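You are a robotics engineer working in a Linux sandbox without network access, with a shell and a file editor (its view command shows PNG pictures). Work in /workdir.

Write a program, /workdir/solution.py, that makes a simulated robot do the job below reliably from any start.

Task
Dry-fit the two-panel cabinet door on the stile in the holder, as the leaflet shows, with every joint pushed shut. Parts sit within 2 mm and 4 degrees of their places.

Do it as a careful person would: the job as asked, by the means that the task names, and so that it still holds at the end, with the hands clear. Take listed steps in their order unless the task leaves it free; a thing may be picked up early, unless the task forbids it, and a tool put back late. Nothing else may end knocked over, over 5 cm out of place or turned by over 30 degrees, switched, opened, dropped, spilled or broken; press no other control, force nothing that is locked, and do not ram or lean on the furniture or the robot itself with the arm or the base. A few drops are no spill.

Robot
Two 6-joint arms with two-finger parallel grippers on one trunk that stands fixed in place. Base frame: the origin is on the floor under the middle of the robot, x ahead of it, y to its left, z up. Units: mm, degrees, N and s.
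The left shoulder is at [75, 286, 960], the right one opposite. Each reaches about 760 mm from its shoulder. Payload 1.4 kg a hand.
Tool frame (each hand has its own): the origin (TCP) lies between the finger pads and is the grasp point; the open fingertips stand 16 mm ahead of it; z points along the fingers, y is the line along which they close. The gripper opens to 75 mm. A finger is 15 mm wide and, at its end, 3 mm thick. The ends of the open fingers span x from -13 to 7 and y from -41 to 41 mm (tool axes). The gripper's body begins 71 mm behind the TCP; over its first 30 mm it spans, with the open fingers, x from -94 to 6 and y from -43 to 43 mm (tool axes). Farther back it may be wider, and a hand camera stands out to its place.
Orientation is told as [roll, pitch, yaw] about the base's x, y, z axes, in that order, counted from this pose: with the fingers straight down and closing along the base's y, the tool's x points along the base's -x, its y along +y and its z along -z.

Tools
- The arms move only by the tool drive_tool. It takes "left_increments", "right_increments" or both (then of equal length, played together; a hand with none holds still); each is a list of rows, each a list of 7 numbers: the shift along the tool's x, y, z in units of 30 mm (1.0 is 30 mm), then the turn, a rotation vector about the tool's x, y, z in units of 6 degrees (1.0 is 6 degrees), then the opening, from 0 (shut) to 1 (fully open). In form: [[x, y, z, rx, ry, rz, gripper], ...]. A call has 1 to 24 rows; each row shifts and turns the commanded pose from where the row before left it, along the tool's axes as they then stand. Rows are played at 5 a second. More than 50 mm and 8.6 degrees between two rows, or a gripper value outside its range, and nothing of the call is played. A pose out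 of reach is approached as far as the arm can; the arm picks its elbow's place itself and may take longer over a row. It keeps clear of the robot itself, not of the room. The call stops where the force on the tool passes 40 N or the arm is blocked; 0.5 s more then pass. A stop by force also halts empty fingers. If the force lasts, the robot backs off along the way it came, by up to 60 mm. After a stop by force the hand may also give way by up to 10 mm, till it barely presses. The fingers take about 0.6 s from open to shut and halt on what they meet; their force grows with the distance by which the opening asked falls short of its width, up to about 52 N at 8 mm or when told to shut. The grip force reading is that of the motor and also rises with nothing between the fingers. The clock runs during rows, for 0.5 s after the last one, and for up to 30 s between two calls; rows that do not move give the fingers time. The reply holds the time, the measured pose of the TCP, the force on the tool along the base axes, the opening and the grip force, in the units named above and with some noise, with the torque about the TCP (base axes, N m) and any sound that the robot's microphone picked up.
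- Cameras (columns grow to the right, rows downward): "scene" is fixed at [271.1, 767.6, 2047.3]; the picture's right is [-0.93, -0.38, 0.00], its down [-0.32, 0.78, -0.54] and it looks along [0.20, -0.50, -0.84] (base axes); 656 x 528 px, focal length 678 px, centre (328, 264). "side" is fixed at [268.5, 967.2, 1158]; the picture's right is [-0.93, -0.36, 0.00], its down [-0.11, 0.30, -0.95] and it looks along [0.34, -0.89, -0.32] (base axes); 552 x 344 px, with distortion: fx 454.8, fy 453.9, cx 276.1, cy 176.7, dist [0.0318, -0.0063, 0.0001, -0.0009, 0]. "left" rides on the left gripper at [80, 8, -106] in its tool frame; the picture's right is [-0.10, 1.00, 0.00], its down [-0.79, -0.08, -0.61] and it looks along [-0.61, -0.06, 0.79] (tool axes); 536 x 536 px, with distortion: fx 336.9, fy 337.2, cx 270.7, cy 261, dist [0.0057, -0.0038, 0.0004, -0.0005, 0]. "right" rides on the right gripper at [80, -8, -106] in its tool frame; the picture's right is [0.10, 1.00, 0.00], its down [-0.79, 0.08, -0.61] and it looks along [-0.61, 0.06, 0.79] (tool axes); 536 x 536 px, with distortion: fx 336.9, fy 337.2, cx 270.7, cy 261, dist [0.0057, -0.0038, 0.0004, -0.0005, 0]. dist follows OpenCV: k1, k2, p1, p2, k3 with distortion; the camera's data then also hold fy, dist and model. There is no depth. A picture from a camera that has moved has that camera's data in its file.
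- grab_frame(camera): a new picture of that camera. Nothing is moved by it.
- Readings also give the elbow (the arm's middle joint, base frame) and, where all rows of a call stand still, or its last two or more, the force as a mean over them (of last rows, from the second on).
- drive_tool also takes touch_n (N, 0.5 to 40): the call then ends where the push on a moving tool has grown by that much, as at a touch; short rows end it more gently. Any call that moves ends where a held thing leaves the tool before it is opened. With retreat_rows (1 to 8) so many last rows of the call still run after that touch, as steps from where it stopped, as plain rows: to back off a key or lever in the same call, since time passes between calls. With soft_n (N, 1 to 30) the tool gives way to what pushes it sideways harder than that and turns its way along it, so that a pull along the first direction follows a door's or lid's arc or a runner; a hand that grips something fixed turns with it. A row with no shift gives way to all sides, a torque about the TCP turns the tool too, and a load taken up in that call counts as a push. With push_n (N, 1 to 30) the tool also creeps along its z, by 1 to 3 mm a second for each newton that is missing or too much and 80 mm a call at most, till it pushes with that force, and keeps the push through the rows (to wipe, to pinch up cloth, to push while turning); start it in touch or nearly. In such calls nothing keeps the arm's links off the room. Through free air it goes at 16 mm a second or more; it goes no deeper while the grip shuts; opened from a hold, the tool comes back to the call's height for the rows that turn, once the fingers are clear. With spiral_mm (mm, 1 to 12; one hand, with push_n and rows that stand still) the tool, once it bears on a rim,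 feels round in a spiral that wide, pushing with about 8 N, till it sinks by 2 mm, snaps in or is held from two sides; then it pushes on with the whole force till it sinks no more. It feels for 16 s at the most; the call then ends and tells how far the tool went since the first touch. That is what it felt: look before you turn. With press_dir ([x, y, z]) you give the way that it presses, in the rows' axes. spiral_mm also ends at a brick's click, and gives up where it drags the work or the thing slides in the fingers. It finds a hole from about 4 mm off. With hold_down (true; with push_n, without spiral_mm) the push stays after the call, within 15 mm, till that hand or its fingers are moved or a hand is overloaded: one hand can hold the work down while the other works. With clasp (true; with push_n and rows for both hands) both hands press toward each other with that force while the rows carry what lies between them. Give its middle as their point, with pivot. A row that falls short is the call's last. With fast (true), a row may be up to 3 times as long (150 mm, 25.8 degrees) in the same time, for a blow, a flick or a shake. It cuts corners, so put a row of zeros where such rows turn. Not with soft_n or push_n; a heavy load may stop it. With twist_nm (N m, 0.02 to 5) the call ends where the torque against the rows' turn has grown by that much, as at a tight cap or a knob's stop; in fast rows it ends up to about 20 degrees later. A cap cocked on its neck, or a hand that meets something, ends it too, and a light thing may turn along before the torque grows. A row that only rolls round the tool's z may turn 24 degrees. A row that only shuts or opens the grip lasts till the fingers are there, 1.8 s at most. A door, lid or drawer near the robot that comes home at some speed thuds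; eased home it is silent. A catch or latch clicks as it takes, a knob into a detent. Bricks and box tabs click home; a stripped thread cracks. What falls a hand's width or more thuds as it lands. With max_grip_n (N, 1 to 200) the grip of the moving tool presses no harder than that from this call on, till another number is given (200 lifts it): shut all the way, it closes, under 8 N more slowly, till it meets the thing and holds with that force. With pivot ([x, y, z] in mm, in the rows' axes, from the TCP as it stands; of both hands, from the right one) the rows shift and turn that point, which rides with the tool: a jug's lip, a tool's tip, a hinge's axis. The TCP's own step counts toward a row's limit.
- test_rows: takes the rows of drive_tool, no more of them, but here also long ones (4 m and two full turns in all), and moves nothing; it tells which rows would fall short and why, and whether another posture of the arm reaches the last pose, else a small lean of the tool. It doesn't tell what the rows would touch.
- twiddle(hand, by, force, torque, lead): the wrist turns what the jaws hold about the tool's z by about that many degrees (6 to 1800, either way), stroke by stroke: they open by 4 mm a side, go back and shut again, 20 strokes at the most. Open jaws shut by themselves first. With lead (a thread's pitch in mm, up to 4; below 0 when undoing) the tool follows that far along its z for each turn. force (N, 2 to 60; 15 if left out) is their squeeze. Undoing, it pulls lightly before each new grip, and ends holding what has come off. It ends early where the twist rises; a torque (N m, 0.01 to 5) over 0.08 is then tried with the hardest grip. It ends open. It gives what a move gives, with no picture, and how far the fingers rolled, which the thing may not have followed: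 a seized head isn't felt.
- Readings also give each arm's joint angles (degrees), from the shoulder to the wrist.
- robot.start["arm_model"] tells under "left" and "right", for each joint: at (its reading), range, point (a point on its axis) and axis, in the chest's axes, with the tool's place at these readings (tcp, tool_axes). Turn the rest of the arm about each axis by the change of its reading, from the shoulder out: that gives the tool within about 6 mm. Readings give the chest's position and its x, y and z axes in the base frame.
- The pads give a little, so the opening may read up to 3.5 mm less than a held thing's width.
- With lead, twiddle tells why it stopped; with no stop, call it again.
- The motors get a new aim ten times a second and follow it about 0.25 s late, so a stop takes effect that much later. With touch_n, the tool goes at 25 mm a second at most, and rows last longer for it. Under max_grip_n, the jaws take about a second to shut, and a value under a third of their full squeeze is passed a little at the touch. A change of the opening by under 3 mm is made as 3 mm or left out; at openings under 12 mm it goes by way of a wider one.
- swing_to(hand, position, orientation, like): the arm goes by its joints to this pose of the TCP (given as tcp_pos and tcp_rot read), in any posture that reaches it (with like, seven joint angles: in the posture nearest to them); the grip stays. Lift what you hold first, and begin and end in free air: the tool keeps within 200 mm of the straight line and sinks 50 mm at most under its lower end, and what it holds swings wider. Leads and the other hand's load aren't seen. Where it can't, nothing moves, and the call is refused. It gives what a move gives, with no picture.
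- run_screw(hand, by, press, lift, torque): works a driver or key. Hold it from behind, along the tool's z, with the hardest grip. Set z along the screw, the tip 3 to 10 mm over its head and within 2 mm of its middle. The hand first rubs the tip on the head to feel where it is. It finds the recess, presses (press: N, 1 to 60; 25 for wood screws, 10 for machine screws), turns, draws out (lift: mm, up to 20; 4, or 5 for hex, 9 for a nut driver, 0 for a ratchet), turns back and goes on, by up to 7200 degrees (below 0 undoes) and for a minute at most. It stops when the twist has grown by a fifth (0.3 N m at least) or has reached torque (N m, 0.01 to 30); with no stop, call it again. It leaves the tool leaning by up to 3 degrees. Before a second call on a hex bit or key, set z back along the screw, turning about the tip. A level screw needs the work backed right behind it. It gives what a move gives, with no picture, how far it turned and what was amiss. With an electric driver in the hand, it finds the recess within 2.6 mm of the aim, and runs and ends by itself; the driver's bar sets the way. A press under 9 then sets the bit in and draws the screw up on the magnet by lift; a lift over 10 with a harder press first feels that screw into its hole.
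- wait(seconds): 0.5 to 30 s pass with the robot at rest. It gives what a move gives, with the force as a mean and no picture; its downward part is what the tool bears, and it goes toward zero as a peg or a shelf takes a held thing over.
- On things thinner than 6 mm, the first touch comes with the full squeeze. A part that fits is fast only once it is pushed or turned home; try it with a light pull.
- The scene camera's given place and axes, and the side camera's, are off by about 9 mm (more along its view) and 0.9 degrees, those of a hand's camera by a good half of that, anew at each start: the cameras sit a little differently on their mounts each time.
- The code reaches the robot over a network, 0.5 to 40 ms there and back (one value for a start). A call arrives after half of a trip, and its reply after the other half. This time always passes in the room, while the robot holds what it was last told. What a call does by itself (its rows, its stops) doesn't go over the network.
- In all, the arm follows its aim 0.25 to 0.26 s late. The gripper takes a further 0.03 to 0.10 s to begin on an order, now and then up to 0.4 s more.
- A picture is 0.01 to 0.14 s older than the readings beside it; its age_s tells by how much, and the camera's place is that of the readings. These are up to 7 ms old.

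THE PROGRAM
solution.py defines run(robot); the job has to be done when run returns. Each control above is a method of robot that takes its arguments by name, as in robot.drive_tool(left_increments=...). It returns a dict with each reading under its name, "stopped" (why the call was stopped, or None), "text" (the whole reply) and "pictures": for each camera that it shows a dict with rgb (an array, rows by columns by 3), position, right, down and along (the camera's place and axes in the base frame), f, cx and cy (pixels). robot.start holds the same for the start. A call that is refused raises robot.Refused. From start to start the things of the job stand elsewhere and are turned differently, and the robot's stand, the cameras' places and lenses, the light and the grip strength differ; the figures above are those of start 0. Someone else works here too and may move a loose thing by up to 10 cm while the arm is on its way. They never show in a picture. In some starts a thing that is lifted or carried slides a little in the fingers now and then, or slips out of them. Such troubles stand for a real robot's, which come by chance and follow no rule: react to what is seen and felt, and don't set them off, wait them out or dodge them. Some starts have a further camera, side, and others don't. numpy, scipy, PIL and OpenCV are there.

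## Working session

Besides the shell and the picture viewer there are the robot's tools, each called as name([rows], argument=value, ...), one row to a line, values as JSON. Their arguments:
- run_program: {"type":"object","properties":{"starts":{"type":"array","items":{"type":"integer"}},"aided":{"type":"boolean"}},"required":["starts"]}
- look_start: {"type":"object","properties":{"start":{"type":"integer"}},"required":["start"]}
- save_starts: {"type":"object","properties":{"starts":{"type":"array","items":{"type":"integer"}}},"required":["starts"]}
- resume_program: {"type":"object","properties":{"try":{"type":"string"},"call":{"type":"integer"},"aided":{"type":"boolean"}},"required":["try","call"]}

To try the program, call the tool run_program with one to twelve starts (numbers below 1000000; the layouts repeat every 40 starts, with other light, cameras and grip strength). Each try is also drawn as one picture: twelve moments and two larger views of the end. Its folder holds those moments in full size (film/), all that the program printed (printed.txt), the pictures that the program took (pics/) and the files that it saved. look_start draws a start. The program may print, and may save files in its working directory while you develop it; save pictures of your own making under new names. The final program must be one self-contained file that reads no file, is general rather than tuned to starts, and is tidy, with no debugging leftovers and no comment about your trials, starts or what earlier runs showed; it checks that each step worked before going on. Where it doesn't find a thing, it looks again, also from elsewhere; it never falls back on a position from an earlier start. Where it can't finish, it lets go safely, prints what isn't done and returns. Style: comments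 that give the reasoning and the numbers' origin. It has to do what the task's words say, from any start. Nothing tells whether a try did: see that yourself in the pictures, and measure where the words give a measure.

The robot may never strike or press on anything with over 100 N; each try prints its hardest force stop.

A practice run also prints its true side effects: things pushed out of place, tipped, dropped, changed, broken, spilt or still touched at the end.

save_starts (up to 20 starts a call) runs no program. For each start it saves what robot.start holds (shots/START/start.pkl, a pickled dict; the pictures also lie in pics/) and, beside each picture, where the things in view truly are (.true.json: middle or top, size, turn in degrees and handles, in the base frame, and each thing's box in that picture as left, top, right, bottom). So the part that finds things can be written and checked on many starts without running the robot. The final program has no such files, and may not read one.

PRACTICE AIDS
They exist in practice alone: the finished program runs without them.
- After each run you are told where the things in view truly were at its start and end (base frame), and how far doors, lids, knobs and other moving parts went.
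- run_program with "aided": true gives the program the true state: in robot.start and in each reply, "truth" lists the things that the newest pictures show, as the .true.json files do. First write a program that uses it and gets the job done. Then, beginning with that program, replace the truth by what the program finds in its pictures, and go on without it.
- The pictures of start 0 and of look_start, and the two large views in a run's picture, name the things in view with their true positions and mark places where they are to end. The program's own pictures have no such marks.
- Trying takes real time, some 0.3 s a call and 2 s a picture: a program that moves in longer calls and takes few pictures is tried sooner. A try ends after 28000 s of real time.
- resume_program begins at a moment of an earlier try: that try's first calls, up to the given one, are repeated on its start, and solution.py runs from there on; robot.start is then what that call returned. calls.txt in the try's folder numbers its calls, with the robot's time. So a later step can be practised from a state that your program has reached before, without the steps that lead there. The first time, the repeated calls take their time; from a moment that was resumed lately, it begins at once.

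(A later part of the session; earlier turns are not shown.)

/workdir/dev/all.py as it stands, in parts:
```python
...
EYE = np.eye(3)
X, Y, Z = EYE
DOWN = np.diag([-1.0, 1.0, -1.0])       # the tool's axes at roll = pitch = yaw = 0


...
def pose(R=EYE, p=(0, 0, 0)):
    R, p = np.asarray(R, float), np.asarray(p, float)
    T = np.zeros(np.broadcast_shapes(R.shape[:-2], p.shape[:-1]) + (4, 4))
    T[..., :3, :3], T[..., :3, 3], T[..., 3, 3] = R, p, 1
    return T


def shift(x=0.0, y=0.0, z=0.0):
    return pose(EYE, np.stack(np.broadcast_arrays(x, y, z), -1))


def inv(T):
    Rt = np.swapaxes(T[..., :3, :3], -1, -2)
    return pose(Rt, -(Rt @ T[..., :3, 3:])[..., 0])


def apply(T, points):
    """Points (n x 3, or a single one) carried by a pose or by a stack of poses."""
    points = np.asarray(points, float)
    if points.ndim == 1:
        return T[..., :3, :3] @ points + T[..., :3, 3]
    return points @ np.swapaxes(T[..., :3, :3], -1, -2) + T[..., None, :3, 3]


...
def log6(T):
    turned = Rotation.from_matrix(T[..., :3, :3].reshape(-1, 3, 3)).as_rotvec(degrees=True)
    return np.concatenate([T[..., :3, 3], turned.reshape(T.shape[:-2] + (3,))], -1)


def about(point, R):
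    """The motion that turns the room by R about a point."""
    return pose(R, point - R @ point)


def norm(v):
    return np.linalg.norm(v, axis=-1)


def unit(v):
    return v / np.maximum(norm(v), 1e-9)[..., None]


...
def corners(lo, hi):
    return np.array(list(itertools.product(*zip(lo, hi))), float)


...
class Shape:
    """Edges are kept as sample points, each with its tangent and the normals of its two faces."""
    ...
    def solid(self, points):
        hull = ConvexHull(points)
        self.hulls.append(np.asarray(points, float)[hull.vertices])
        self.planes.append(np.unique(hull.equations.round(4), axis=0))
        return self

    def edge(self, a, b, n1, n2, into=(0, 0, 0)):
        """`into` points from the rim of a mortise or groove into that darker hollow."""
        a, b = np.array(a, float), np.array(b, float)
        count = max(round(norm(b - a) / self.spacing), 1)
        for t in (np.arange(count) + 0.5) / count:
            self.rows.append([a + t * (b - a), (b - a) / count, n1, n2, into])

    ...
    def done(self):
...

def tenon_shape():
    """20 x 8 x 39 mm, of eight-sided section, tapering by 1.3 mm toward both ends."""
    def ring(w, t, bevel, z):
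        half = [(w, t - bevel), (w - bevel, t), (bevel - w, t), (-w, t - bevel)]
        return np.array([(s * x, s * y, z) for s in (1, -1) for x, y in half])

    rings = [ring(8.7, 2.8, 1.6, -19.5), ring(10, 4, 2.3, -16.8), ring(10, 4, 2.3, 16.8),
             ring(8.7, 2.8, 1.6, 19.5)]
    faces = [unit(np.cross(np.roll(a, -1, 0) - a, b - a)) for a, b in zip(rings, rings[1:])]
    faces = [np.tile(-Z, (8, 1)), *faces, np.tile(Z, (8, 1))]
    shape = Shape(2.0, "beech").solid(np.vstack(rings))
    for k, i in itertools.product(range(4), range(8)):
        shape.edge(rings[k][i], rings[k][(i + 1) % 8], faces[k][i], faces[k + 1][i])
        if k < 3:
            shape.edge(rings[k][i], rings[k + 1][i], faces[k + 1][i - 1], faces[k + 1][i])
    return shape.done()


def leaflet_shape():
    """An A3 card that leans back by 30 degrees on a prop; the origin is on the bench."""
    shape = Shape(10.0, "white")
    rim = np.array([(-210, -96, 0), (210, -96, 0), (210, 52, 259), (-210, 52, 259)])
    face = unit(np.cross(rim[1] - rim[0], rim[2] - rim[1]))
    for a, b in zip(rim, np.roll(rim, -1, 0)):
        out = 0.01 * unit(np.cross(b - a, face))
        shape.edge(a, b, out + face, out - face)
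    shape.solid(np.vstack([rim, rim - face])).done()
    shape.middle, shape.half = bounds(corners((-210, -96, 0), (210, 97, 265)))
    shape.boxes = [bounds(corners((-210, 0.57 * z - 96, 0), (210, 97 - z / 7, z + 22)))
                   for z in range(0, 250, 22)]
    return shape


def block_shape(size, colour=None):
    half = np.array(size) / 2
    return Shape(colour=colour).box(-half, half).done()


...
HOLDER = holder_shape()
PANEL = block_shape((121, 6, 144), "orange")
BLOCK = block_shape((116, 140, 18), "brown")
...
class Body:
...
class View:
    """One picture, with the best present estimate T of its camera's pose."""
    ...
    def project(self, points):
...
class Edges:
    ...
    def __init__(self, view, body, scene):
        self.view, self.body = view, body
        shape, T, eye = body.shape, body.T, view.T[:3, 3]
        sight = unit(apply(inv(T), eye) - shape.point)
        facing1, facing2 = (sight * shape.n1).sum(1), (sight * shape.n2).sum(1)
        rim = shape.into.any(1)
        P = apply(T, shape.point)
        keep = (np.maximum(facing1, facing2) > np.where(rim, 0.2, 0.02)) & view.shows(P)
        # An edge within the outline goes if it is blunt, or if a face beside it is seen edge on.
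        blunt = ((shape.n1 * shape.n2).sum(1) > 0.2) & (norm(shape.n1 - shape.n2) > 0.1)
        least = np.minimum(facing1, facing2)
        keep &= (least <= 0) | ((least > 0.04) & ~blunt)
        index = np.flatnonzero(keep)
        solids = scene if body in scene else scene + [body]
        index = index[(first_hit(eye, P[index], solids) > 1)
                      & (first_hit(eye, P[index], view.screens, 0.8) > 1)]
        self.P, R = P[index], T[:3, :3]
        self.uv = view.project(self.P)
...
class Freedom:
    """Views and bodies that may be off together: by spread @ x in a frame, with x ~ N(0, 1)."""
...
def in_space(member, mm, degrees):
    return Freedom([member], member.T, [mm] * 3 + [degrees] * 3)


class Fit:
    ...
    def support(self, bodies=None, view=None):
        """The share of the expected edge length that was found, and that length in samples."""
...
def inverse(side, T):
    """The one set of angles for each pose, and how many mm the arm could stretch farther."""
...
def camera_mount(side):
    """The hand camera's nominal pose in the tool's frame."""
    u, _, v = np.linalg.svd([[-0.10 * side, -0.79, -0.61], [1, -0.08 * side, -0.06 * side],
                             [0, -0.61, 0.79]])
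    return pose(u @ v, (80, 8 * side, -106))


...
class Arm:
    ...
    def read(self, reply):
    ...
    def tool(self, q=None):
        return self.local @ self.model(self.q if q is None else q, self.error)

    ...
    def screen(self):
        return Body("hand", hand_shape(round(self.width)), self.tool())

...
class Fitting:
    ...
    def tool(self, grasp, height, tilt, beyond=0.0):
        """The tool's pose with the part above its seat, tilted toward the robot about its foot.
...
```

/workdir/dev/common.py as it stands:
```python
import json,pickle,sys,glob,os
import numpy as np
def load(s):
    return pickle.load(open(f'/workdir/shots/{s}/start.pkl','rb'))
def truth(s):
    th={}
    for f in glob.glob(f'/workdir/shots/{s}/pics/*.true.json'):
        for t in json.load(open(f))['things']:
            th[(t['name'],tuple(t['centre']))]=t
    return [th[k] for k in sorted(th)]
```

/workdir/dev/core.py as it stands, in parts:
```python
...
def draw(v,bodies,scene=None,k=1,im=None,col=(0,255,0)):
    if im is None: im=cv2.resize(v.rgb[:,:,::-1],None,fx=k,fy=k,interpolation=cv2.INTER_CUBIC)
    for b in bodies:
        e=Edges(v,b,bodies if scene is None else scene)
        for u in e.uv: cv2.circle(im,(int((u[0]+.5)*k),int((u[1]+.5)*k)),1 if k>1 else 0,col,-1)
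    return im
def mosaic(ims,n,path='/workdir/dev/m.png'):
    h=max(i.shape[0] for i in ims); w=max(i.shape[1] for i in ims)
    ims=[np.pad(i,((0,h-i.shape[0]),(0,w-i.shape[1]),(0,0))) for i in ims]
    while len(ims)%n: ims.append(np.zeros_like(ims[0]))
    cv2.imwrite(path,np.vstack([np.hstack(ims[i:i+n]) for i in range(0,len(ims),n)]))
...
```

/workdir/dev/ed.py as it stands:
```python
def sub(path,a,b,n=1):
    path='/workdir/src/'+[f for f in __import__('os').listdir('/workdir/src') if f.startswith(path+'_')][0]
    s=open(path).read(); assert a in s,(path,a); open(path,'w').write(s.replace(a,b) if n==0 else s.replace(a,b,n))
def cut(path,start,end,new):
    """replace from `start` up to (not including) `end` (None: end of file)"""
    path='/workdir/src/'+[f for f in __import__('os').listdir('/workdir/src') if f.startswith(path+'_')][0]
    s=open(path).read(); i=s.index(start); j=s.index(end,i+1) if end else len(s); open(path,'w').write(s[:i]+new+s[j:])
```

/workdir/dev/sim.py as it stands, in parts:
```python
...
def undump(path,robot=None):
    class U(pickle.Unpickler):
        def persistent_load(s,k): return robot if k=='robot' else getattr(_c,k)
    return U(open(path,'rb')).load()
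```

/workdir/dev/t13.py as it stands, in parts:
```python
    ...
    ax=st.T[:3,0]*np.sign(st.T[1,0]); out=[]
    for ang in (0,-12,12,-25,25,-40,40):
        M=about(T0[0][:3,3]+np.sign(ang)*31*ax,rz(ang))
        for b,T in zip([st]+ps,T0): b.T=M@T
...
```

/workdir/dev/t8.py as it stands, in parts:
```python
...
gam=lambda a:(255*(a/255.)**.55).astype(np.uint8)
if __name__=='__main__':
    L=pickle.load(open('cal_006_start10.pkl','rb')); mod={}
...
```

View /workdir/dev/m.png

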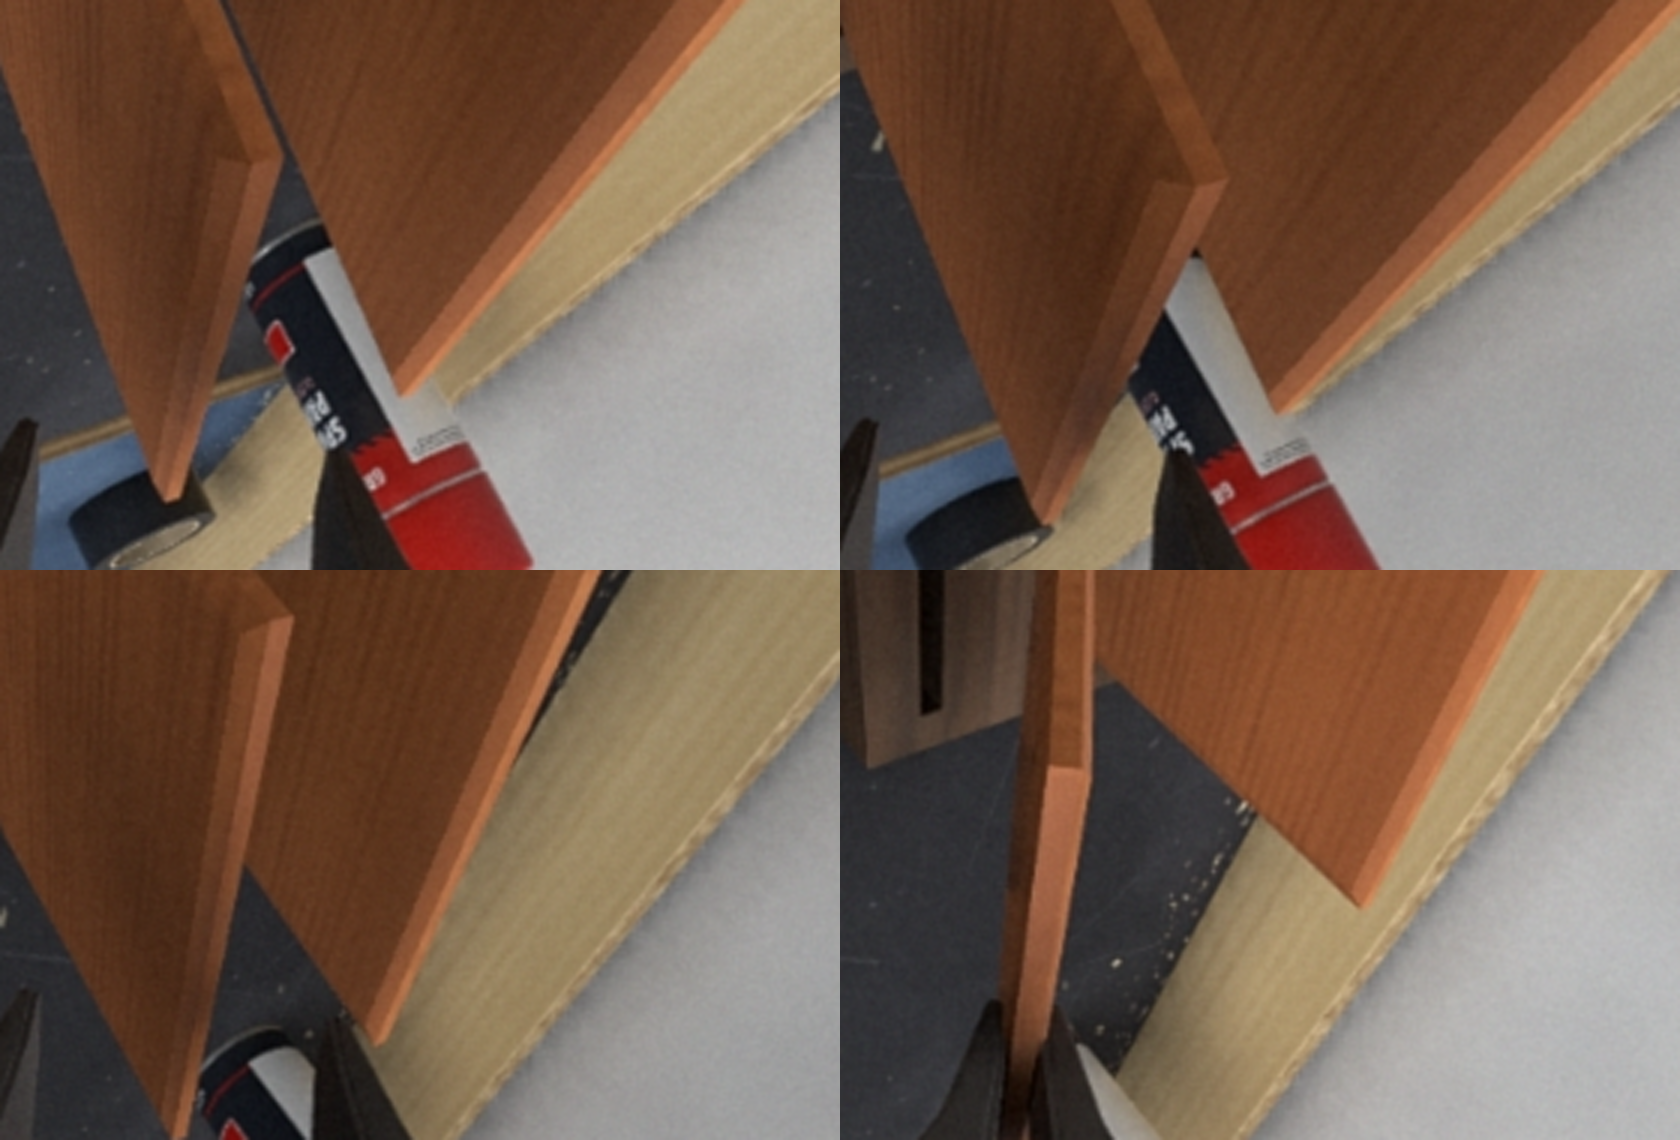

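```bash
cd /workdir/dev; ls ../runs/024_start36/*.pkl | xargs -n1 basename | tr '\n' ' '; cat > t14.py <<'E'
from sim import *
import core as C
from PIL import Image
def pic(run,n,cam):
    d=json.load(open(f'/workdir/runs/{run}/pics/{n:03d}_{cam}.json')); d['rgb']=np.array(Image.open(f'/workdir/runs/{run}/pics/{n:03d}_{cam}.png').convert('RGB')); return d
def panel(L,t):
    ring=lambda t,z: np.array([(60.5,t,z),(-60.5,t,z),(-60.5,-t,z),(60.5,-t,z)])
    rings=[ring(t,-72),ring(3,L-72),ring(3,72-L),ring(t,72)]
    faces = [unit(np.cross(np.roll(a, -1, 0) - a, b - a)) for a, b in zip(rings, rings[1:])]
    faces = [np.tile(-Z, (4, 1)), *faces, np.tile(Z, (4, 1))]
    shape = Shape(2.0, "orange").solid(np.vstack(rings))
    for k, i in itertools.product(range(4), range(4)):
        if norm(faces[k][i]-faces[k+1][i])>.01:
            shape.edge(rings[k][i], rings[k][(i + 1) % 4], faces[k][i], faces[k + 1][i])
        if k < 3: shape.edge(rings[k][i], rings[k + 1][i], faces[k + 1][i - 1], faces[k + 1][i])
    return shape.done()
if __name__=='__main__':
    v=View(pic('024_start36',563,'right')); v.T=np.eye(4)
    # corners read off the enlarged picture: near face bevel start, top near, top far (camera-side end), then the far end
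    pts=np.array([(217,158),(249,162),(280,157),(163,500),(181,499)])/3+(210,80)-1/3
    v2=View(pic('024_start36',575,'right')); v2.T=np.eye(4)
    ims=[]
    for vv,n in ((v,563),(v2,575)):
        ims.append(cv2.resize(vv.rgb[:290,130:400,::-1],None,fx=3,fy=3,interpolation=cv2.INTER_CUBIC))
    mosaic(ims,2)
E
python3 t14.py
```

```text
scene.pkl setback0384.pkl setback0429.pkl setback0446.pkl setback0458.pkl setback0474.pkl setback0505.pkl setback0520.pkl setback0532.pkl setback0552.pkl side.pkl state0006.pkl state0067.pkl state0105.pkl state0172.pkl state0230.pkl state0281.pkl state0322.pkl state0390.pkl state0420.pkl state0433.pkl state0452.pkl state0462.pkl state0478.pkl state0509.pkl state0526.pkl state0538.pkl 
```

```bash
cd /workdir/dev; cat > t15.py <<'E'
from t14 import *
cell=undump('../runs/024_start36/setback0474.pkl')
print([(b.name,log6(b.T)) for b in cell.bodies if b.name in('stand','panel')])
c0=undump('../runs/024_start36/state0462.pkl')
g=[b for b in c0.bodies if b.name in('stand','panel')]
arm=cell.right
ims=[]
for n in (510,513):
    d=pic('024_start36',n,'right'); v=View(d)
    # reading -> q
    Tn=v.T@inv(camera_mount(-1)); q,_=inverse(-1,Tn); arm.q=q; v.T=arm.tool()@arm.mount; arm.width=41; v.screens=[arm.screen()]
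    B=[Body(b.name,b.shape if b.name=='stand' else panel(7,1.8),b.T) for b in g]
    fit=Fit([v],B,B,[in_space(v,5,2)]+[Freedom([p],p.T@shift(z=-72),[1,.5,.3,2,.3,.3]) for p in B[1:]],40); print(fit.support())
    T0=[b.T for b in B]; V0=v.T
    for L in (4,5,6,7,8,10):
        row=[]
        for t in (1,1.25,1.5,1.75,2,2.25,2.5):
            v.T=V0
            for b,T in zip(B,T0): b.T=T
            for b in B[1:]: b.shape=panel(L,t)
            f=Fit([v],B[1:],B,[Freedom([p],p.T@shift(z=-72),[1,.5,.5,1,.3,.3]) for p in B[1:]],4); row.append(f.support()[0]*100)
        print(L,np.array(row))
    for b,T in zip(B,T0): b.T=T
    for b in B[1:]: b.shape=panel(6,2)
    f=Fit([v],B[1:],B,[Freedom([p],p.T@shift(z=-72),[1,.5,.5,1,.3,.3]) for p in B[1:]],4)
    ims.append(draw(v,B,B,3)[:1000,500:1400])
mosaic(ims,2)
E
python3 t15.py
```

```text
[('stand', array([ 736.4, -284.8,  751.8,    0.3,   -0.4,  -78. ])), ('panel', array([ 734.2, -285.1,  874.9,   30.3,  -24.7,  -75.5])), ('panel', array([ 760.4, -280.4,  816.9,    2.6,   -1.9,  -77.8]))]
(np.float64(0.46716410987734824), np.float64(235.14739015597564))
4 [40.8 41.5 41.7 41.7 41.3 40.7 38. ]
5 [40.6 41.1 41.1 41.2 41.5 40.5 32.2]
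6 [40.7 41.3 41.6 41.7 41.7 40.5 30.9]
7 [40.7 40.9 41.4 41.  41.4 40.4 31. ]
8 [40.7 40.5 40.6 41.5 41.6 40.5 38.4]
10 [33.9 36.8 40.5 41.7 40.8 39.1 37.2]
(np.float64(0.39540585202862516), np.float64(250.82539436826))
4 [33.1 32.6 32.2 32.6 32.8 30.8 28.3]
5 [32.9 33.2 32.9 33.  31.1 31.3 24.4]
6 [32.8 32.3 31.9 31.9 31.2 30.7 23.2]
7 [32.5 32.8 32.6 31.7 31.  31.  23. ]
8 [32.4 32.3 30.7 31.1 30.8 32.1 30.3]
10 [29.5 30.4 30.4 30.9 32.  31.6 29.5]
```

View /workdir/dev/m.png

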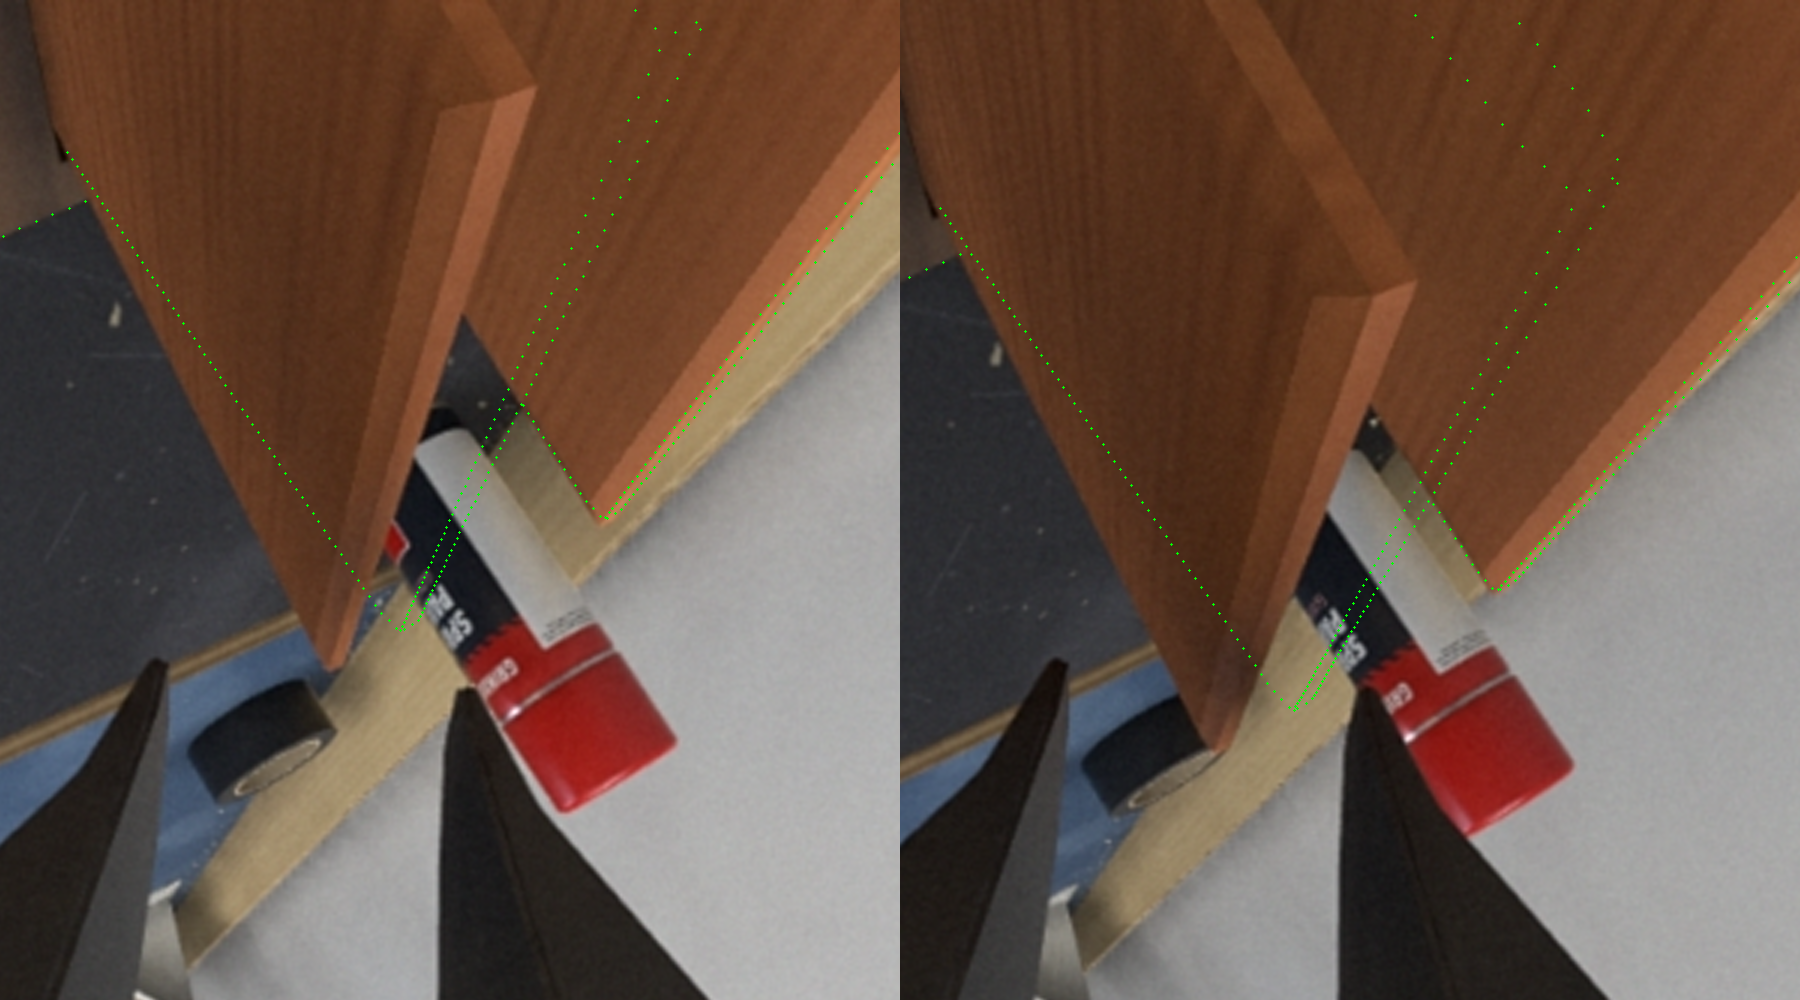

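```bash
cd /workdir/dev; python3 - <<'E'
s=open('t15.py').read()
s=s.replace("    fit=Fit([v],B,B,[in_space(v,5,2)]+[Freedom([p],p.T@shift(z=-72),[1,.5,.3,2,.3,.3]) for p in B[1:]],40); print(fit.support())",
"""    fit=Fit([v],B[::2],B,[in_space(v,5,2)]+[Freedom([p],p.T@shift(z=-72),[1,.5,.3,2,.3,.3]) for p in B[2:]],40); res=[]; T1=B[1].T
    for a in range(-10,11,2):
        B[1].T=T1@about(-60*Z,rx(a)); f=Fit([v],B[1:2],B,[Freedom([B[1]],B[1].T@shift(z=-72),[1.5,1,.5,1.5,.3,.5])],20); res.append((f.support()[0],a,B[1].T))
    best=max(res,key=lambda r:r[0]); B[1].T=best[2]; print(best[:2],log6(inv(B[0].T)@B[1].T),log6(inv(B[0].T)@B[2].T))""")
open('t15.py','w').write(s)
E
python3 t15.py
```

```text
[('stand', array([ 736.4, -284.8,  751.8,    0.3,   -0.4,  -78. ])), ('panel', array([ 734.2, -285.1,  874.9,   30.3,  -24.7,  -75.5])), ('panel', array([ 760.4, -280.4,  816.9,    2.6,   -1.9,  -77.8]))]
(np.float64(0.8744991554899644), 8) [ -1.  -32.6  64.8   5.3   0.3  -0.1] [ 0.1 26.2 64.9  1.5  0.3  0.2]
4 [90.1 90.7 91.4 91.  90.9 79.1 74.9]
5 [89.8 89.6 90.  89.9 82.8 78.6 61.8]
6 [89.7 90.1 91.1 90.9 83.6 79.2 61.9]
7 [89.7 89.3 90.3 89.  83.1 78.8 61.3]
8 [89.2 90.4 89.  89.7 83.5 64.8 61.6]
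10 [72.2 78.3 89.2 89.9 68.7 64.9 61.9]
(np.float64(0.8131145390779323), 10) [  1.1 -32.9  64.8   5.4   0.5   0.3] [ 0.1 25.7 64.8  1.9  0.3  0.2]
4 [86.3 87.1 86.2 86.  86.  72.5 69. ]
5 [85.4 86.  84.9 84.9 75.4 72.8 58.4]
6 [85.6 86.1 85.3 85.3 75.1 72.2 57. ]
7 [85.  85.1 84.2 78.5 74.9 72.4 57.3]
8 [84.5 85.2 79.  78.8 74.1 59.2 56.5]
10 [69.8 72.2 78.1 78.4 60.6 59.1 56.4]
```

View /workdir/dev/m.png

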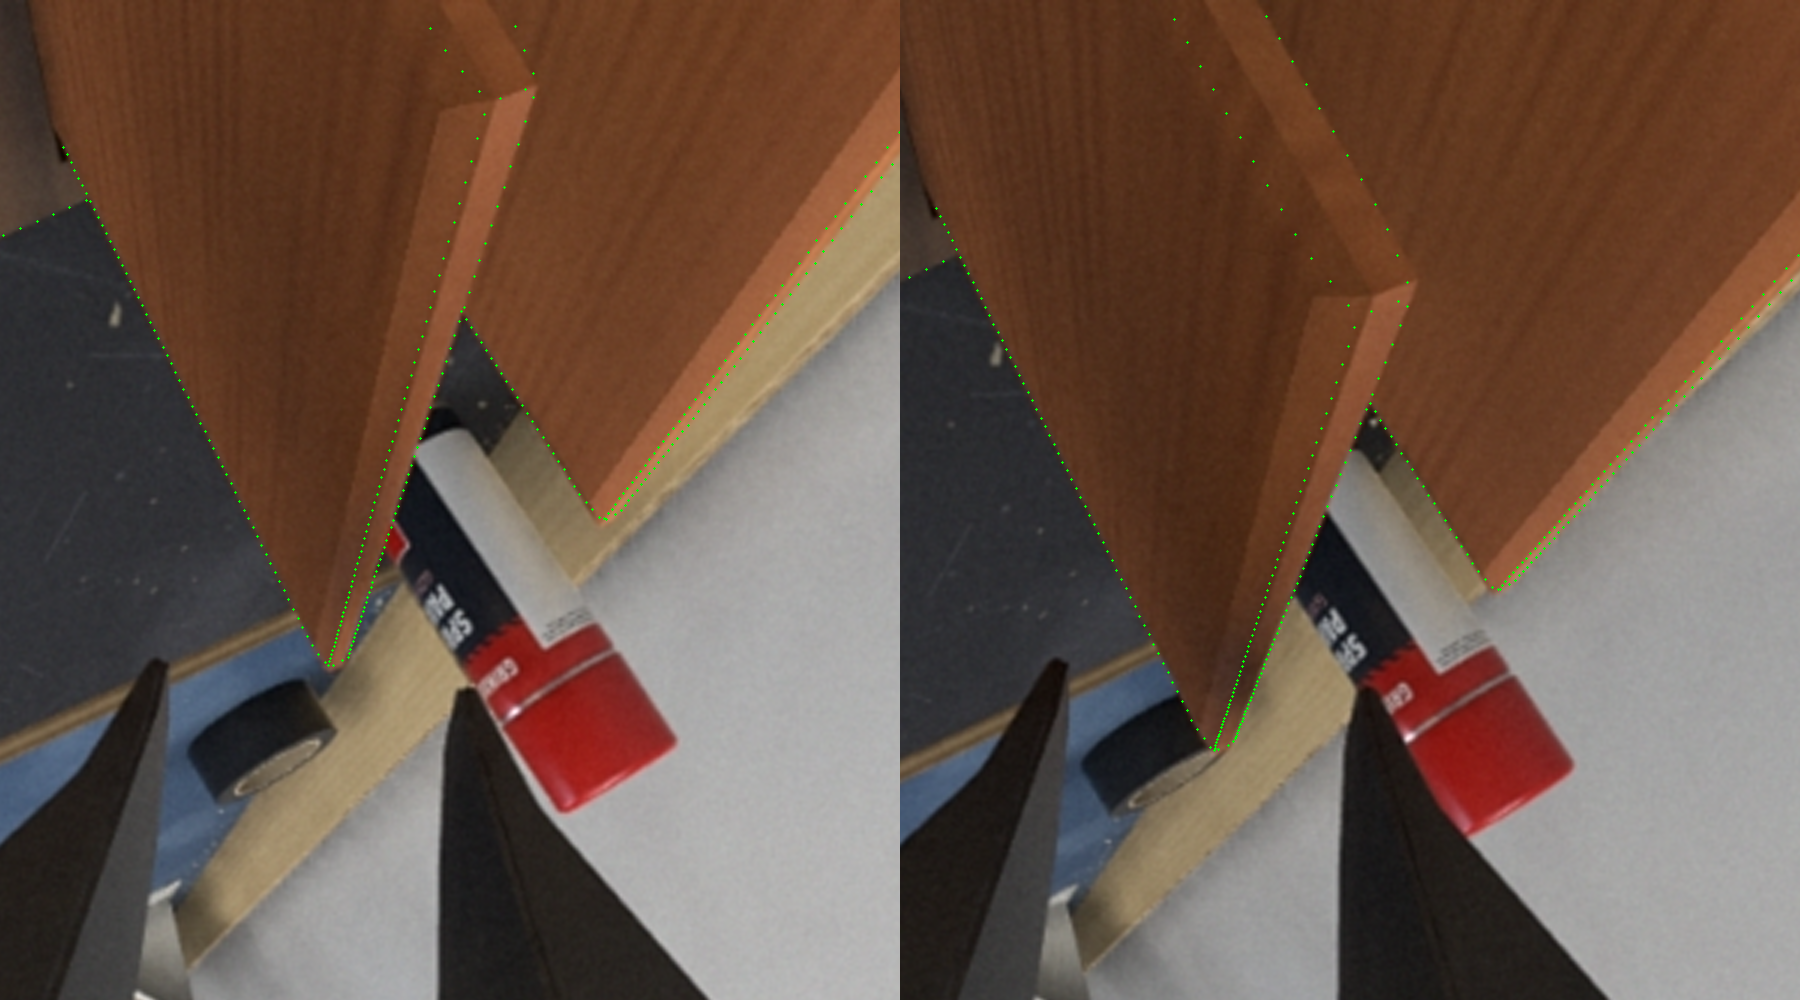

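```bash
cd /workdir/dev; python3 - <<'E'
s=open('t14.py').read()
s=s.replace("""    ring=lambda t,z: np.array([(60.5,t,z),(-60.5,t,z),(-60.5,-t,z),(60.5,-t,z)])
    rings=[ring(t,-72),ring(3,L-72),ring(3,72-L),ring(t,72)]""","""    ring=lambda y,b: np.array([(60.5-b,y,b-72),(b-60.5,y,b-72),(b-60.5,y,72-b),(60.5-b,y,72-b)])
    rings=[ring(-3,L),ring(-t,0),ring(t,0),ring(3,L)]""").replace("np.tile(-Z,","np.tile(-Y,").replace("np.tile(Z,","np.tile(Y,")
open('t14.py','w').write(s)
s=open('t15.py').read()
s=s.replace("(1,1.25,1.5,1.75,2,2.25,2.5)","(1.2,1.4,1.6,1.8,2,2.2)").replace("panel(6,2)","panel(6,1.6)").replace("    ims.append(draw(v,B,B,3)[:1000,500:1400])","""    im=draw(v,B,B,3)
    for L,col in ((5,(255,0,0)),(6,(255,255,255)),(7,(255,255,0)),(8,(255,0,255))):
        for p in B[1:]:
          for u in v.project(apply(p.T,[(x,-3,72-L) for x in np.linspace(-60.5+L,60.5-L,12)])): cv2.circle(im,(int((u[0]+.5)*3),int((u[1]+.5)*3)),1,col,-1)
    ims.append(im[:800,700:1400])""")
open('t15.py','w').write(s)
E
python3 t15.py
```

```text
[('stand', array([ 736.4, -284.8,  751.8,    0.3,   -0.4,  -78. ])), ('panel', array([ 734.2, -285.1,  874.9,   30.3,  -24.7,  -75.5])), ('panel', array([ 760.4, -280.4,  816.9,    2.6,   -1.9,  -77.8]))]
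(np.float64(0.8956442985096102), 4) [ -1.  -33.4  65.1   4.9   0.2  -0.3] [ 0.2 25.7 64.9  1.9  0.3  0.2]
4 [93.8 94.  94.4 94.  93.6 80. ]
5 [94.6 94.4 93.9 93.9 83.8 80. ]
6 [93.7 94.7 94.1 89.7 83.8 80. ]
7 [93.6 94.3 91.4 89.7 83.8 80. ]
8 [93.9 87.1 91.4 89.7 83.8 59.5]
10 [78.9 87.1 91.4 89.7 61.  57.9]
(np.float64(0.791230951754142), 6) [ -0.4 -33.5  64.7   4.9   0.3  -0.1] [ 0.2 25.2 64.8  2.3  0.3  0.1]
4 [91.6 92.4 92.1 90.9 91.4 74.1]
5 [91.4 91.7 91.7 90.8 75.5 67.5]
6 [92.3 92.  92.1 80.3 69.6 73.7]
7 [91.4 92.3 83.6 76.5 75.3 73.7]
8 [91.6 77.6 80.1 80.1 75.3 59.6]
10 [65.  75.2 84.  80.1 58.1 55.4]
```

View /workdir/dev/m.png

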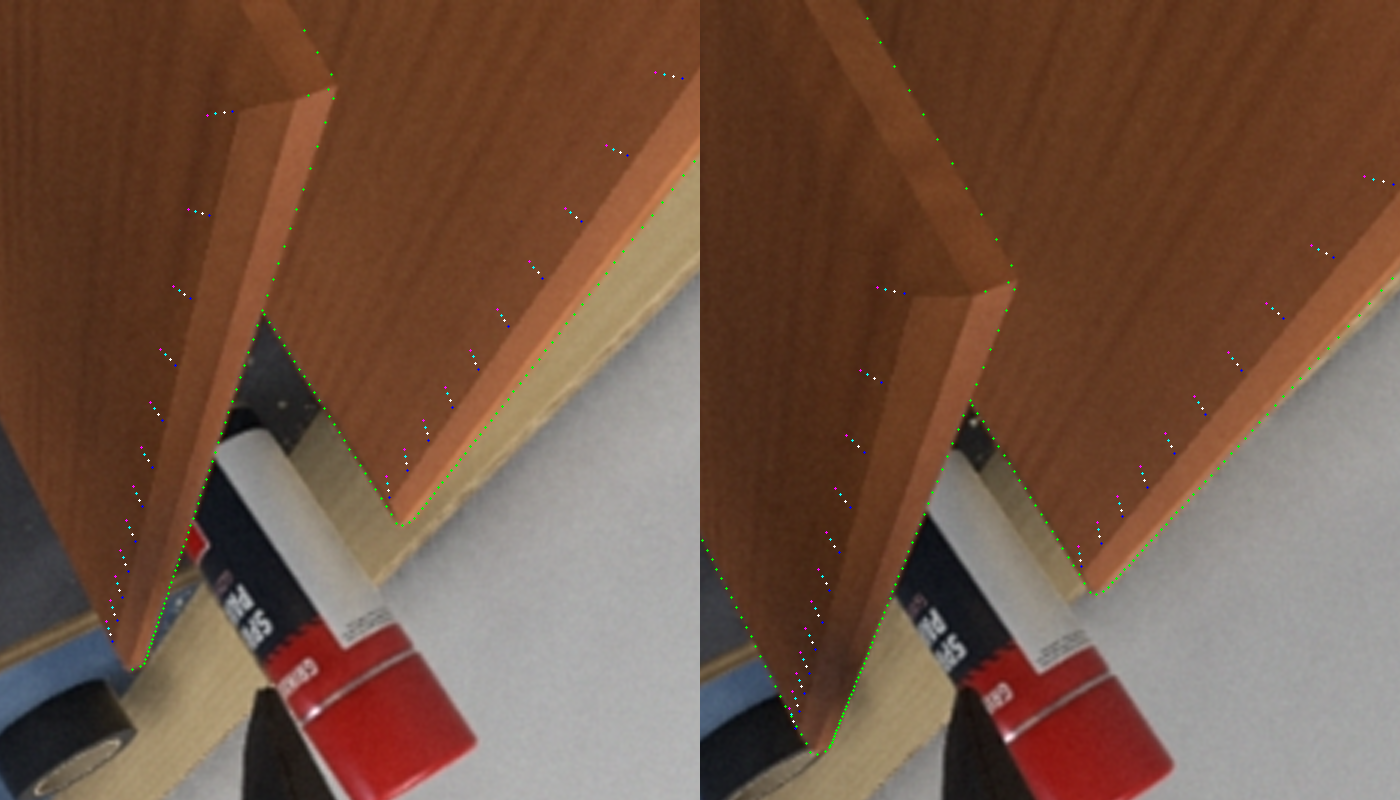

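```bash
cd /workdir; PYTHONPATH=dev python3 - <<'E'
from ed import *
sub('a','''    Rt = np.swapaxes(T[..., :3, :3], -1, -2)
    return pose(Rt, -(Rt @ T[..., :3, 3:])[..., 0])
''','XXX'); sub('a','def inv(T):\nXXX\n\n','')
sub('a','X, Y, Z = EYE\n','X, Y, Z = EYE\ninv = np.linalg.inv\n')
cut('b','def tenon_shape','def leaflet_shape','''def lofted_shape(rings, spacing, colour):
    """A convex solid from a stack of polygons, each with the same number of corners."""
    ends = [np.tile(unit(a.mean(0) - b.mean(0)), (len(a), 1)) for a, b in (rings[:2], rings[:1:-1])]
    faces = [unit(np.cross(np.roll(a, -1, 0) - a, b - a)) for a, b in zip(rings, rings[1:])]
    faces = [ends[0], *faces, ends[1]]
    shape = Shape(spacing, colour).solid(np.vstack(rings))
    for k, ring in enumerate(rings):
        for i in range(len(ring)):
            shape.edge(ring[i], ring[(i + 1) % len(ring)], faces[k][i], faces[k + 1][i])
            if k + 1 < len(rings):
                shape.edge(ring[i], rings[k + 1][i], faces[k + 1][i - 1], faces[k + 1][i])
    return shape.done()


def tenon_shape():
    """20 x 8 x 39 mm, of eight-sided section, tapering by 1.3 mm toward both ends."""
    def ring(w, t, bevel, z):
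        half = [(w, t - bevel), (w - bevel, t), (bevel - w, t), (-w, t - bevel)]
        return np.array([(s * x, s * y, z) for s in (1, -1) for x, y in half])

    return lofted_shape([ring(8.7, 2.8, 1.6, -19.5), ring(10, 4, 2.3, -16.8), ring(10, 4, 2.3, 16.8),
                         ring(8.7, 2.8, 1.6, 19.5)], 2.0, "beech")


def panel_shape():
    """121 x 6 x 144 mm; over the last 4 mm all round, both faces slope to a 3 mm edge."""
    ring = np.array([(1, 0, -1), (-1, 0, -1), (-1, 0, 1), (1, 0, 1)])
    return lofted_shape([ring * (60.5 - inset, 0, 72 - inset) + y * Y
                         for y, inset in ((-3, 4), (-1.5, 0), (1.5, 0), (3, 4))], 4.0, "orange")


''')
sub('b','PANEL = block_shape((121, 6, 144), "orange")','PANEL = panel_shape()')
sub('c','.sum(1) > 0.2) & (norm','.sum(1) > 0.39) & (norm')
E
cd dev; python3 - <<'E'
s=open('t13.py').read()
s=s.replace("for ang in (0,-12,12,-25,25,-40,40):","for ang in (0,-15,15,-27,27,-40,40,-55,55,-70,70):").replace("T0[0][:3,3]+np.sign(ang)*31*ax","T0[0][:3,3]+55*np.cross(ax,Z)")
open('t13.py','w').write(s)
E
python3 -c "
from sim import *
print((PANEL.n1*PANEL.point).sum(1).min(),(PANEL.n2*PANEL.point).sum(1).min(),(TENON.n1*TENON.point).sum(1).min(),np.unique((TENON.n1*TENON.n2).sum(1).round(2)),np.unique((PANEL.n1*PANEL.n2).sum(1).round(2)))"
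(python3 t13.py $(seq 0 19) > /tmp/a &  python3 t13.py $(seq 20 39) > /tmp/b; wait); cat /tmp/a /tmp/b
```

```text
3.0 3.0 4.0 [0.4 0.4 0.7 0.8 0.9 0.9] [0.  0.3 0.9 0.9]
0 647 [ 788 -310]   4 0:-/- -15:-/- 15:-/- -27:-/- 27:-/- -40:0.3/- 40:-/- -55:0.0/0.4 55:0.0/- -70:0.2/0.0 70:0.0/0.1
1 597 [ 615 -354]   0 0:-/- -15:-/- 15:0.0/- -27:0.0/- 27:0.0/0.0 -40:0.0/0.0 40:0.0/0.0 -55:0.0/0.0 55:0.0/0.0 -70:0.0/0.0 70:0.0/0.0
2 547 [ 678 -324] -21 0:-/- -15:0.0/0.2 15:-/- -27:0.0/0.0 27:-/- -40:0.0/0.0 40:-/- -55:0.0/0.0 55:0.8/0.2 -70:-/0.6 70:0.5/0.6
3 497 [ 614 -393] -37 0:0.0/0.2 -15:0.0/0.0 15:-/- -27:0.0/0.0 27:-/- -40:0.0/0.0 40:0.1/- -55:0.0/0.0 55:0.0/0.0 -70:0.0/0.0 70:0.0/0.0
4 547 [ 606 -242]  -6 0:0.3/- -15:0.0/0.0 15:-/- -27:0.0/0.0 27:0.0/- -40:0.0/0.0 40:0.0/0.1 -55:0.0/0.0 55:0.0/0.0 -70:0.0/0.0 70:0.0/0.0
5 597 [ 674 -358]  11 0:-/- -15:-/- 15:-/- -27:-/- 27:0.0/- -40:0.1/- 40:0.0/0.0 -55:0.0/0.0 55:0.0/0.0 -70:0.0/0.0 70:0.0/0.0
6 647 [ 689 -270]   0 0:-/- -15:-/- 15:-/- -27:0.0/0.3 27:0.5/- -40:0.0/0.0 40:0.0/0.0 -55:0.0/0.0 55:0.0/0.0 -70:0.0/0.0 70:0.0/0.0
7 597 [ 702 -232] -39 0:0.0/0.0 -15:0.0/0.0 15:0.0/0.5 -27:0.0/0.0 27:-/- -40:0.0/0.0 40:-/- -55:0.0/0.0 55:-/- -70:-/0.0 70:-/-
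8 547 [ 567 -378]  -4 0:0.4/- -15:0.0/- 15:0.0/0.7 -27:0.0/0.0 27:0.0/0.2 -40:0.0/0.0 40:0.0/0.0 -55:0.0/0.0 55:0.0/0.0 -70:0.0/0.0 70:0.0/0.0
9 547 [ 624 -308] -32 0:0.0/0.0 -15:0.0/0.0 15:0.3/- -27:0.0/0.0 27:-/- -40:0.0/0.0 40:-/- -55:0.0/0.0 55:0.0/0.5 -70:0.0/0.0 70:0.0/0.0
10 597 [ 703 -216]   2 0:-/- -15:-/- 15:-/- -27:0.0/0.2 27:-/- -40:0.0/0.0 40:0.0/- -55:0.0/0.0 55:0.0/0.0 -70:0.0/0.0 70:0.0/0.0
11 597 [ 674 -267] -33 0:0.0/0.0 -15:0.0/0.0 15:-/- -27:0.0/0.0 27:-/- -40:0.0/0.0 40:-/- -55:0.0/0.0 55:0.5/- -70:0.0/0.0 70:0.0/0.0
12 547 [ 602 -372] -36 0:0.0/0.0 -15:0.0/0.0 15:0.2/- -27:0.0/0.0 27:-/- -40:0.0/0.0 40:0.0/- -55:0.0/0.0 55:0.0/0.0 -70:0.0/0.0 70:0.0/0.0
13 547 [ 590 -258]   9 0:-/- -15:0.1/- 15:0.0/- -27:0.0/0.1 27:0.0/0.0 -40:0.0/0.0 40:0.0/0.0 -55:0.0/0.0 55:0.0/0.0 -70:0.0/0.0 70:0.0/0.0
14 647 [ 652 -220]   8 0:-/- -15:-/- 15:0.3/- -27:0.0/- 27:0.0/- -40:0.0/0.0 40:0.0/0.0 -55:0.0/0.0 55:0.0/0.0 -70:0.0/0.0 70:0.0/0.0
15 597 [ 689 -404] -13 0:-/- -15:-/- 15:-/- -27:0.0/0.3 27:-/- -40:0.0/0.0 40:0.2/- -55:0.0/0.0 55:0.0/0.2 -70:0.0/0.0 70:0.0/0.0
16 497 [ 612 -360] -18 0:0.5/- -15:0.0/0.1 15:-/- -27:0.0/0.0 27:0.0/- -40:0.0/0.0 40:0.0/0.0 -55:0.0/0.0 55:0.0/0.0 -70:0.0/0.0 70:0.0/0.0
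17 647 [ 742 -242]   7 0:-/- -15:-/- 15:-/- -27:0.5/- 27:-/- -40:0.0/0.4 40:0.0/- -55:0.0/0.0 55:0.0/0.0 -70:0.0/0.0 70:0.0/0.0
18 497 [ 584 -421]  -8 0:-/- -15:0.2/- 15:0.0/- -27:0.0/0.2 27:0.0/0.0 -40:0.0/0.0 40:0.0/0.0 -55:0.0/0.0 55:0.0/0.0 -70:0.0/0.0 70:0.0/0.0
19 597 [ 724 -310] -22 0:-/- -15:0.0/0.1 15:-/- -27:0.0/0.0 27:-/- -40:0.0/0.0 40:-/- -55:0.0/0.0 55:0.0/- -70:0.0/0.0 70:0.0/0.0
20 547 [ 687 -317] -35 0:0.0/0.3 -15:0.0/0.0 15:-/- -27:0.0/0.0 27:-/- -40:0.0/0.0 40:-/- -55:0.5/0.0 55:-/- -70:-/0.0 70:0.2/0.2
21 597 [ 641 -291]  -2 0:-/- -15:0.4/- 15:-/- -27:0.0/0.0 27:0.0/- -40:0.0/0.0 40:0.0/0.0 -55:0.0/0.0 55:0.0/0.0 -70:0.0/0.0 70:0.0/0.0
22 497 [ 614 -364]  34 0:0.3/0.0 -15:0.0/0.4 15:0.1/0.3 -27:0.4/- 27:0.0/- -40:-/- 40:0.0/0.1 -55:0.0/- 55:0.0/0.0 -70:0.0/0.0 70:0.0/0.0
23 497 [ 656 -388]  17 0:0.1/- -15:-/- 15:0.0/0.0 -27:-/- 27:0.0/0.0 -40:-/- 40:0.0/0.0 -55:0.0/0.0 55:0.0/0.0 -70:0.0/0.0 70:0.0/0.0
24 597 [ 607 -249]  -2 0:-/- -15:0.0/- 15:-/- -27:0.0/0.0 27:0.0/- -40:0.0/0.0 40:0.0/0.0 -55:0.0/0.0 55:0.0/0.0 -70:0.0/0.0 70:0.0/0.0
25 597 [ 671 -299]  27 0:0.3/- -15:-/- 15:0.0/- -27:-/- 27:0.0/0.0 -40:-/- 40:0.0/0.0 -55:0.0/0.2 55:0.0/0.0 -70:0.0/0.0 70:0.0/0.0
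26 547 [ 634 -404]  28 0:-/0.3 -15:-/- 15:0.0/- -27:-/- 27:0.0/0.0 -40:-/- 40:0.0/0.0 -55:0.1/- 55:0.0/0.0 -70:0.0/0.0 70:0.0/0.0
27 547 [ 684 -184]   1 0:-/- -15:-/- 15:-/- -27:0.0/0.1 27:-/- -40:0.0/0.0 40:-/- -55:0.0/0.0 55:0.0/- -70:0.0/0.0 70:0.0/0.0
28 547 [ 653 -413] -35 0:0.2/- -15:0.0/0.0 15:-/- -27:0.0/0.0 27:-/- -40:0.0/0.0 40:-/- -55:0.0/0.0 55:0.0/0.0 -70:0.0/0.0 70:0.0/0.0
29 547 [ 611 -378]  -2 0:-/- -15:-/- 15:0.0/- -27:0.0/- 27:0.0/0.2 -40:0.0/0.0 40:0.0/0.0 -55:0.0/0.0 55:0.0/0.0 -70:0.0/0.0 70:0.0/0.0
30 547 [ 694 -390]  -5 0:-/- -15:-/- 15:-/- -27:-/- 27:0.3/- -40:0.0/0.0 40:0.2/0.0 -55:0.0/0.0 55:0.0/0.6 -70:0.0/0.0 70:0.0/0.0
31 547 [ 680 -342]  33 0:-/0.1 -15:-/- 15:0.0/0.7 -27:-/- 27:0.0/0.5 -40:-/- 40:0.0/0.0 -55:-/- 55:0.0/0.0 -70:0.0/0.0 70:0.0/0.0
32 597 [ 648 -436]   9 0:-/- -15:-/- 15:0.0/- -27:-/- 27:0.0/0.6 -40:0.6/- 40:0.0/0.0 -55:0.0/0.0 55:0.0/0.0 -70:0.0/0.0 70:0.0/0.0
33 547 [ 594 -426] -13 0:-/- -15:0.1/- 15:0.1/- -27:0.0/0.0 27:0.0/0.3 -40:0.0/0.0 40:0.0/0.0 -55:0.0/0.0 55:0.0/0.0 -70:0.0/0.0 70:0.0/0.0
34 547 [ 604 -320]  32 0:0.0/0.0 -15:0.0/- 15:0.0/0.0 -27:-/- 27:0.0/0.0 -40:0.3/- 40:0.0/0.0 -55:0.0/0.1 55:0.0/0.0 -70:0.0/0.0 70:0.0/0.0
35 647 [ 700 -315]  13 0:-/- -15:-/- 15:-/- -27:-/- 27:0.0/- -40:0.1/0.5 40:0.0/0.0 -55:0.0/0.0 55:0.0/0.0 -70:0.0/0.0 70:0.0/0.0
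36 597 [ 724 -308]  13 0:-/- -15:-/- 15:-/- -27:-/- 27:-/- -40:0.3/- 40:-/0.3 -55:0.0/0.0 55:0.4/- -70:0.6/0.0 70:0.0/-
37 647 [ 692 -278]  20 0:-/- -15:-/- 15:0.0/0.8 -27:-/- 27:0.0/0.0 -40:-/- 40:0.0/0.0 -55:0.0/0.0 55:0.0/0.0 -70:0.0/0.0 70:0.0/0.0
38 647 [ 757 -287]   2 0:-/- -15:-/- 15:-/- -27:0.4/- 27:-/- -40:0.0/- 40:0.0/- -55:0.0/0.0 55:0.0/0.0 -70:0.0/0.0 70:0.0/0.0
39 547 [ 662 -320]   9 0:-/- -15:-/- 15:0.4/- -27:-/- 27:0.0/1.1 -40:0.0/0.2 40:0.0/0.1 -55:0.0/0.0 55:0.0/0.0 -70:0.0/0.0 70:0.0/0.0
```

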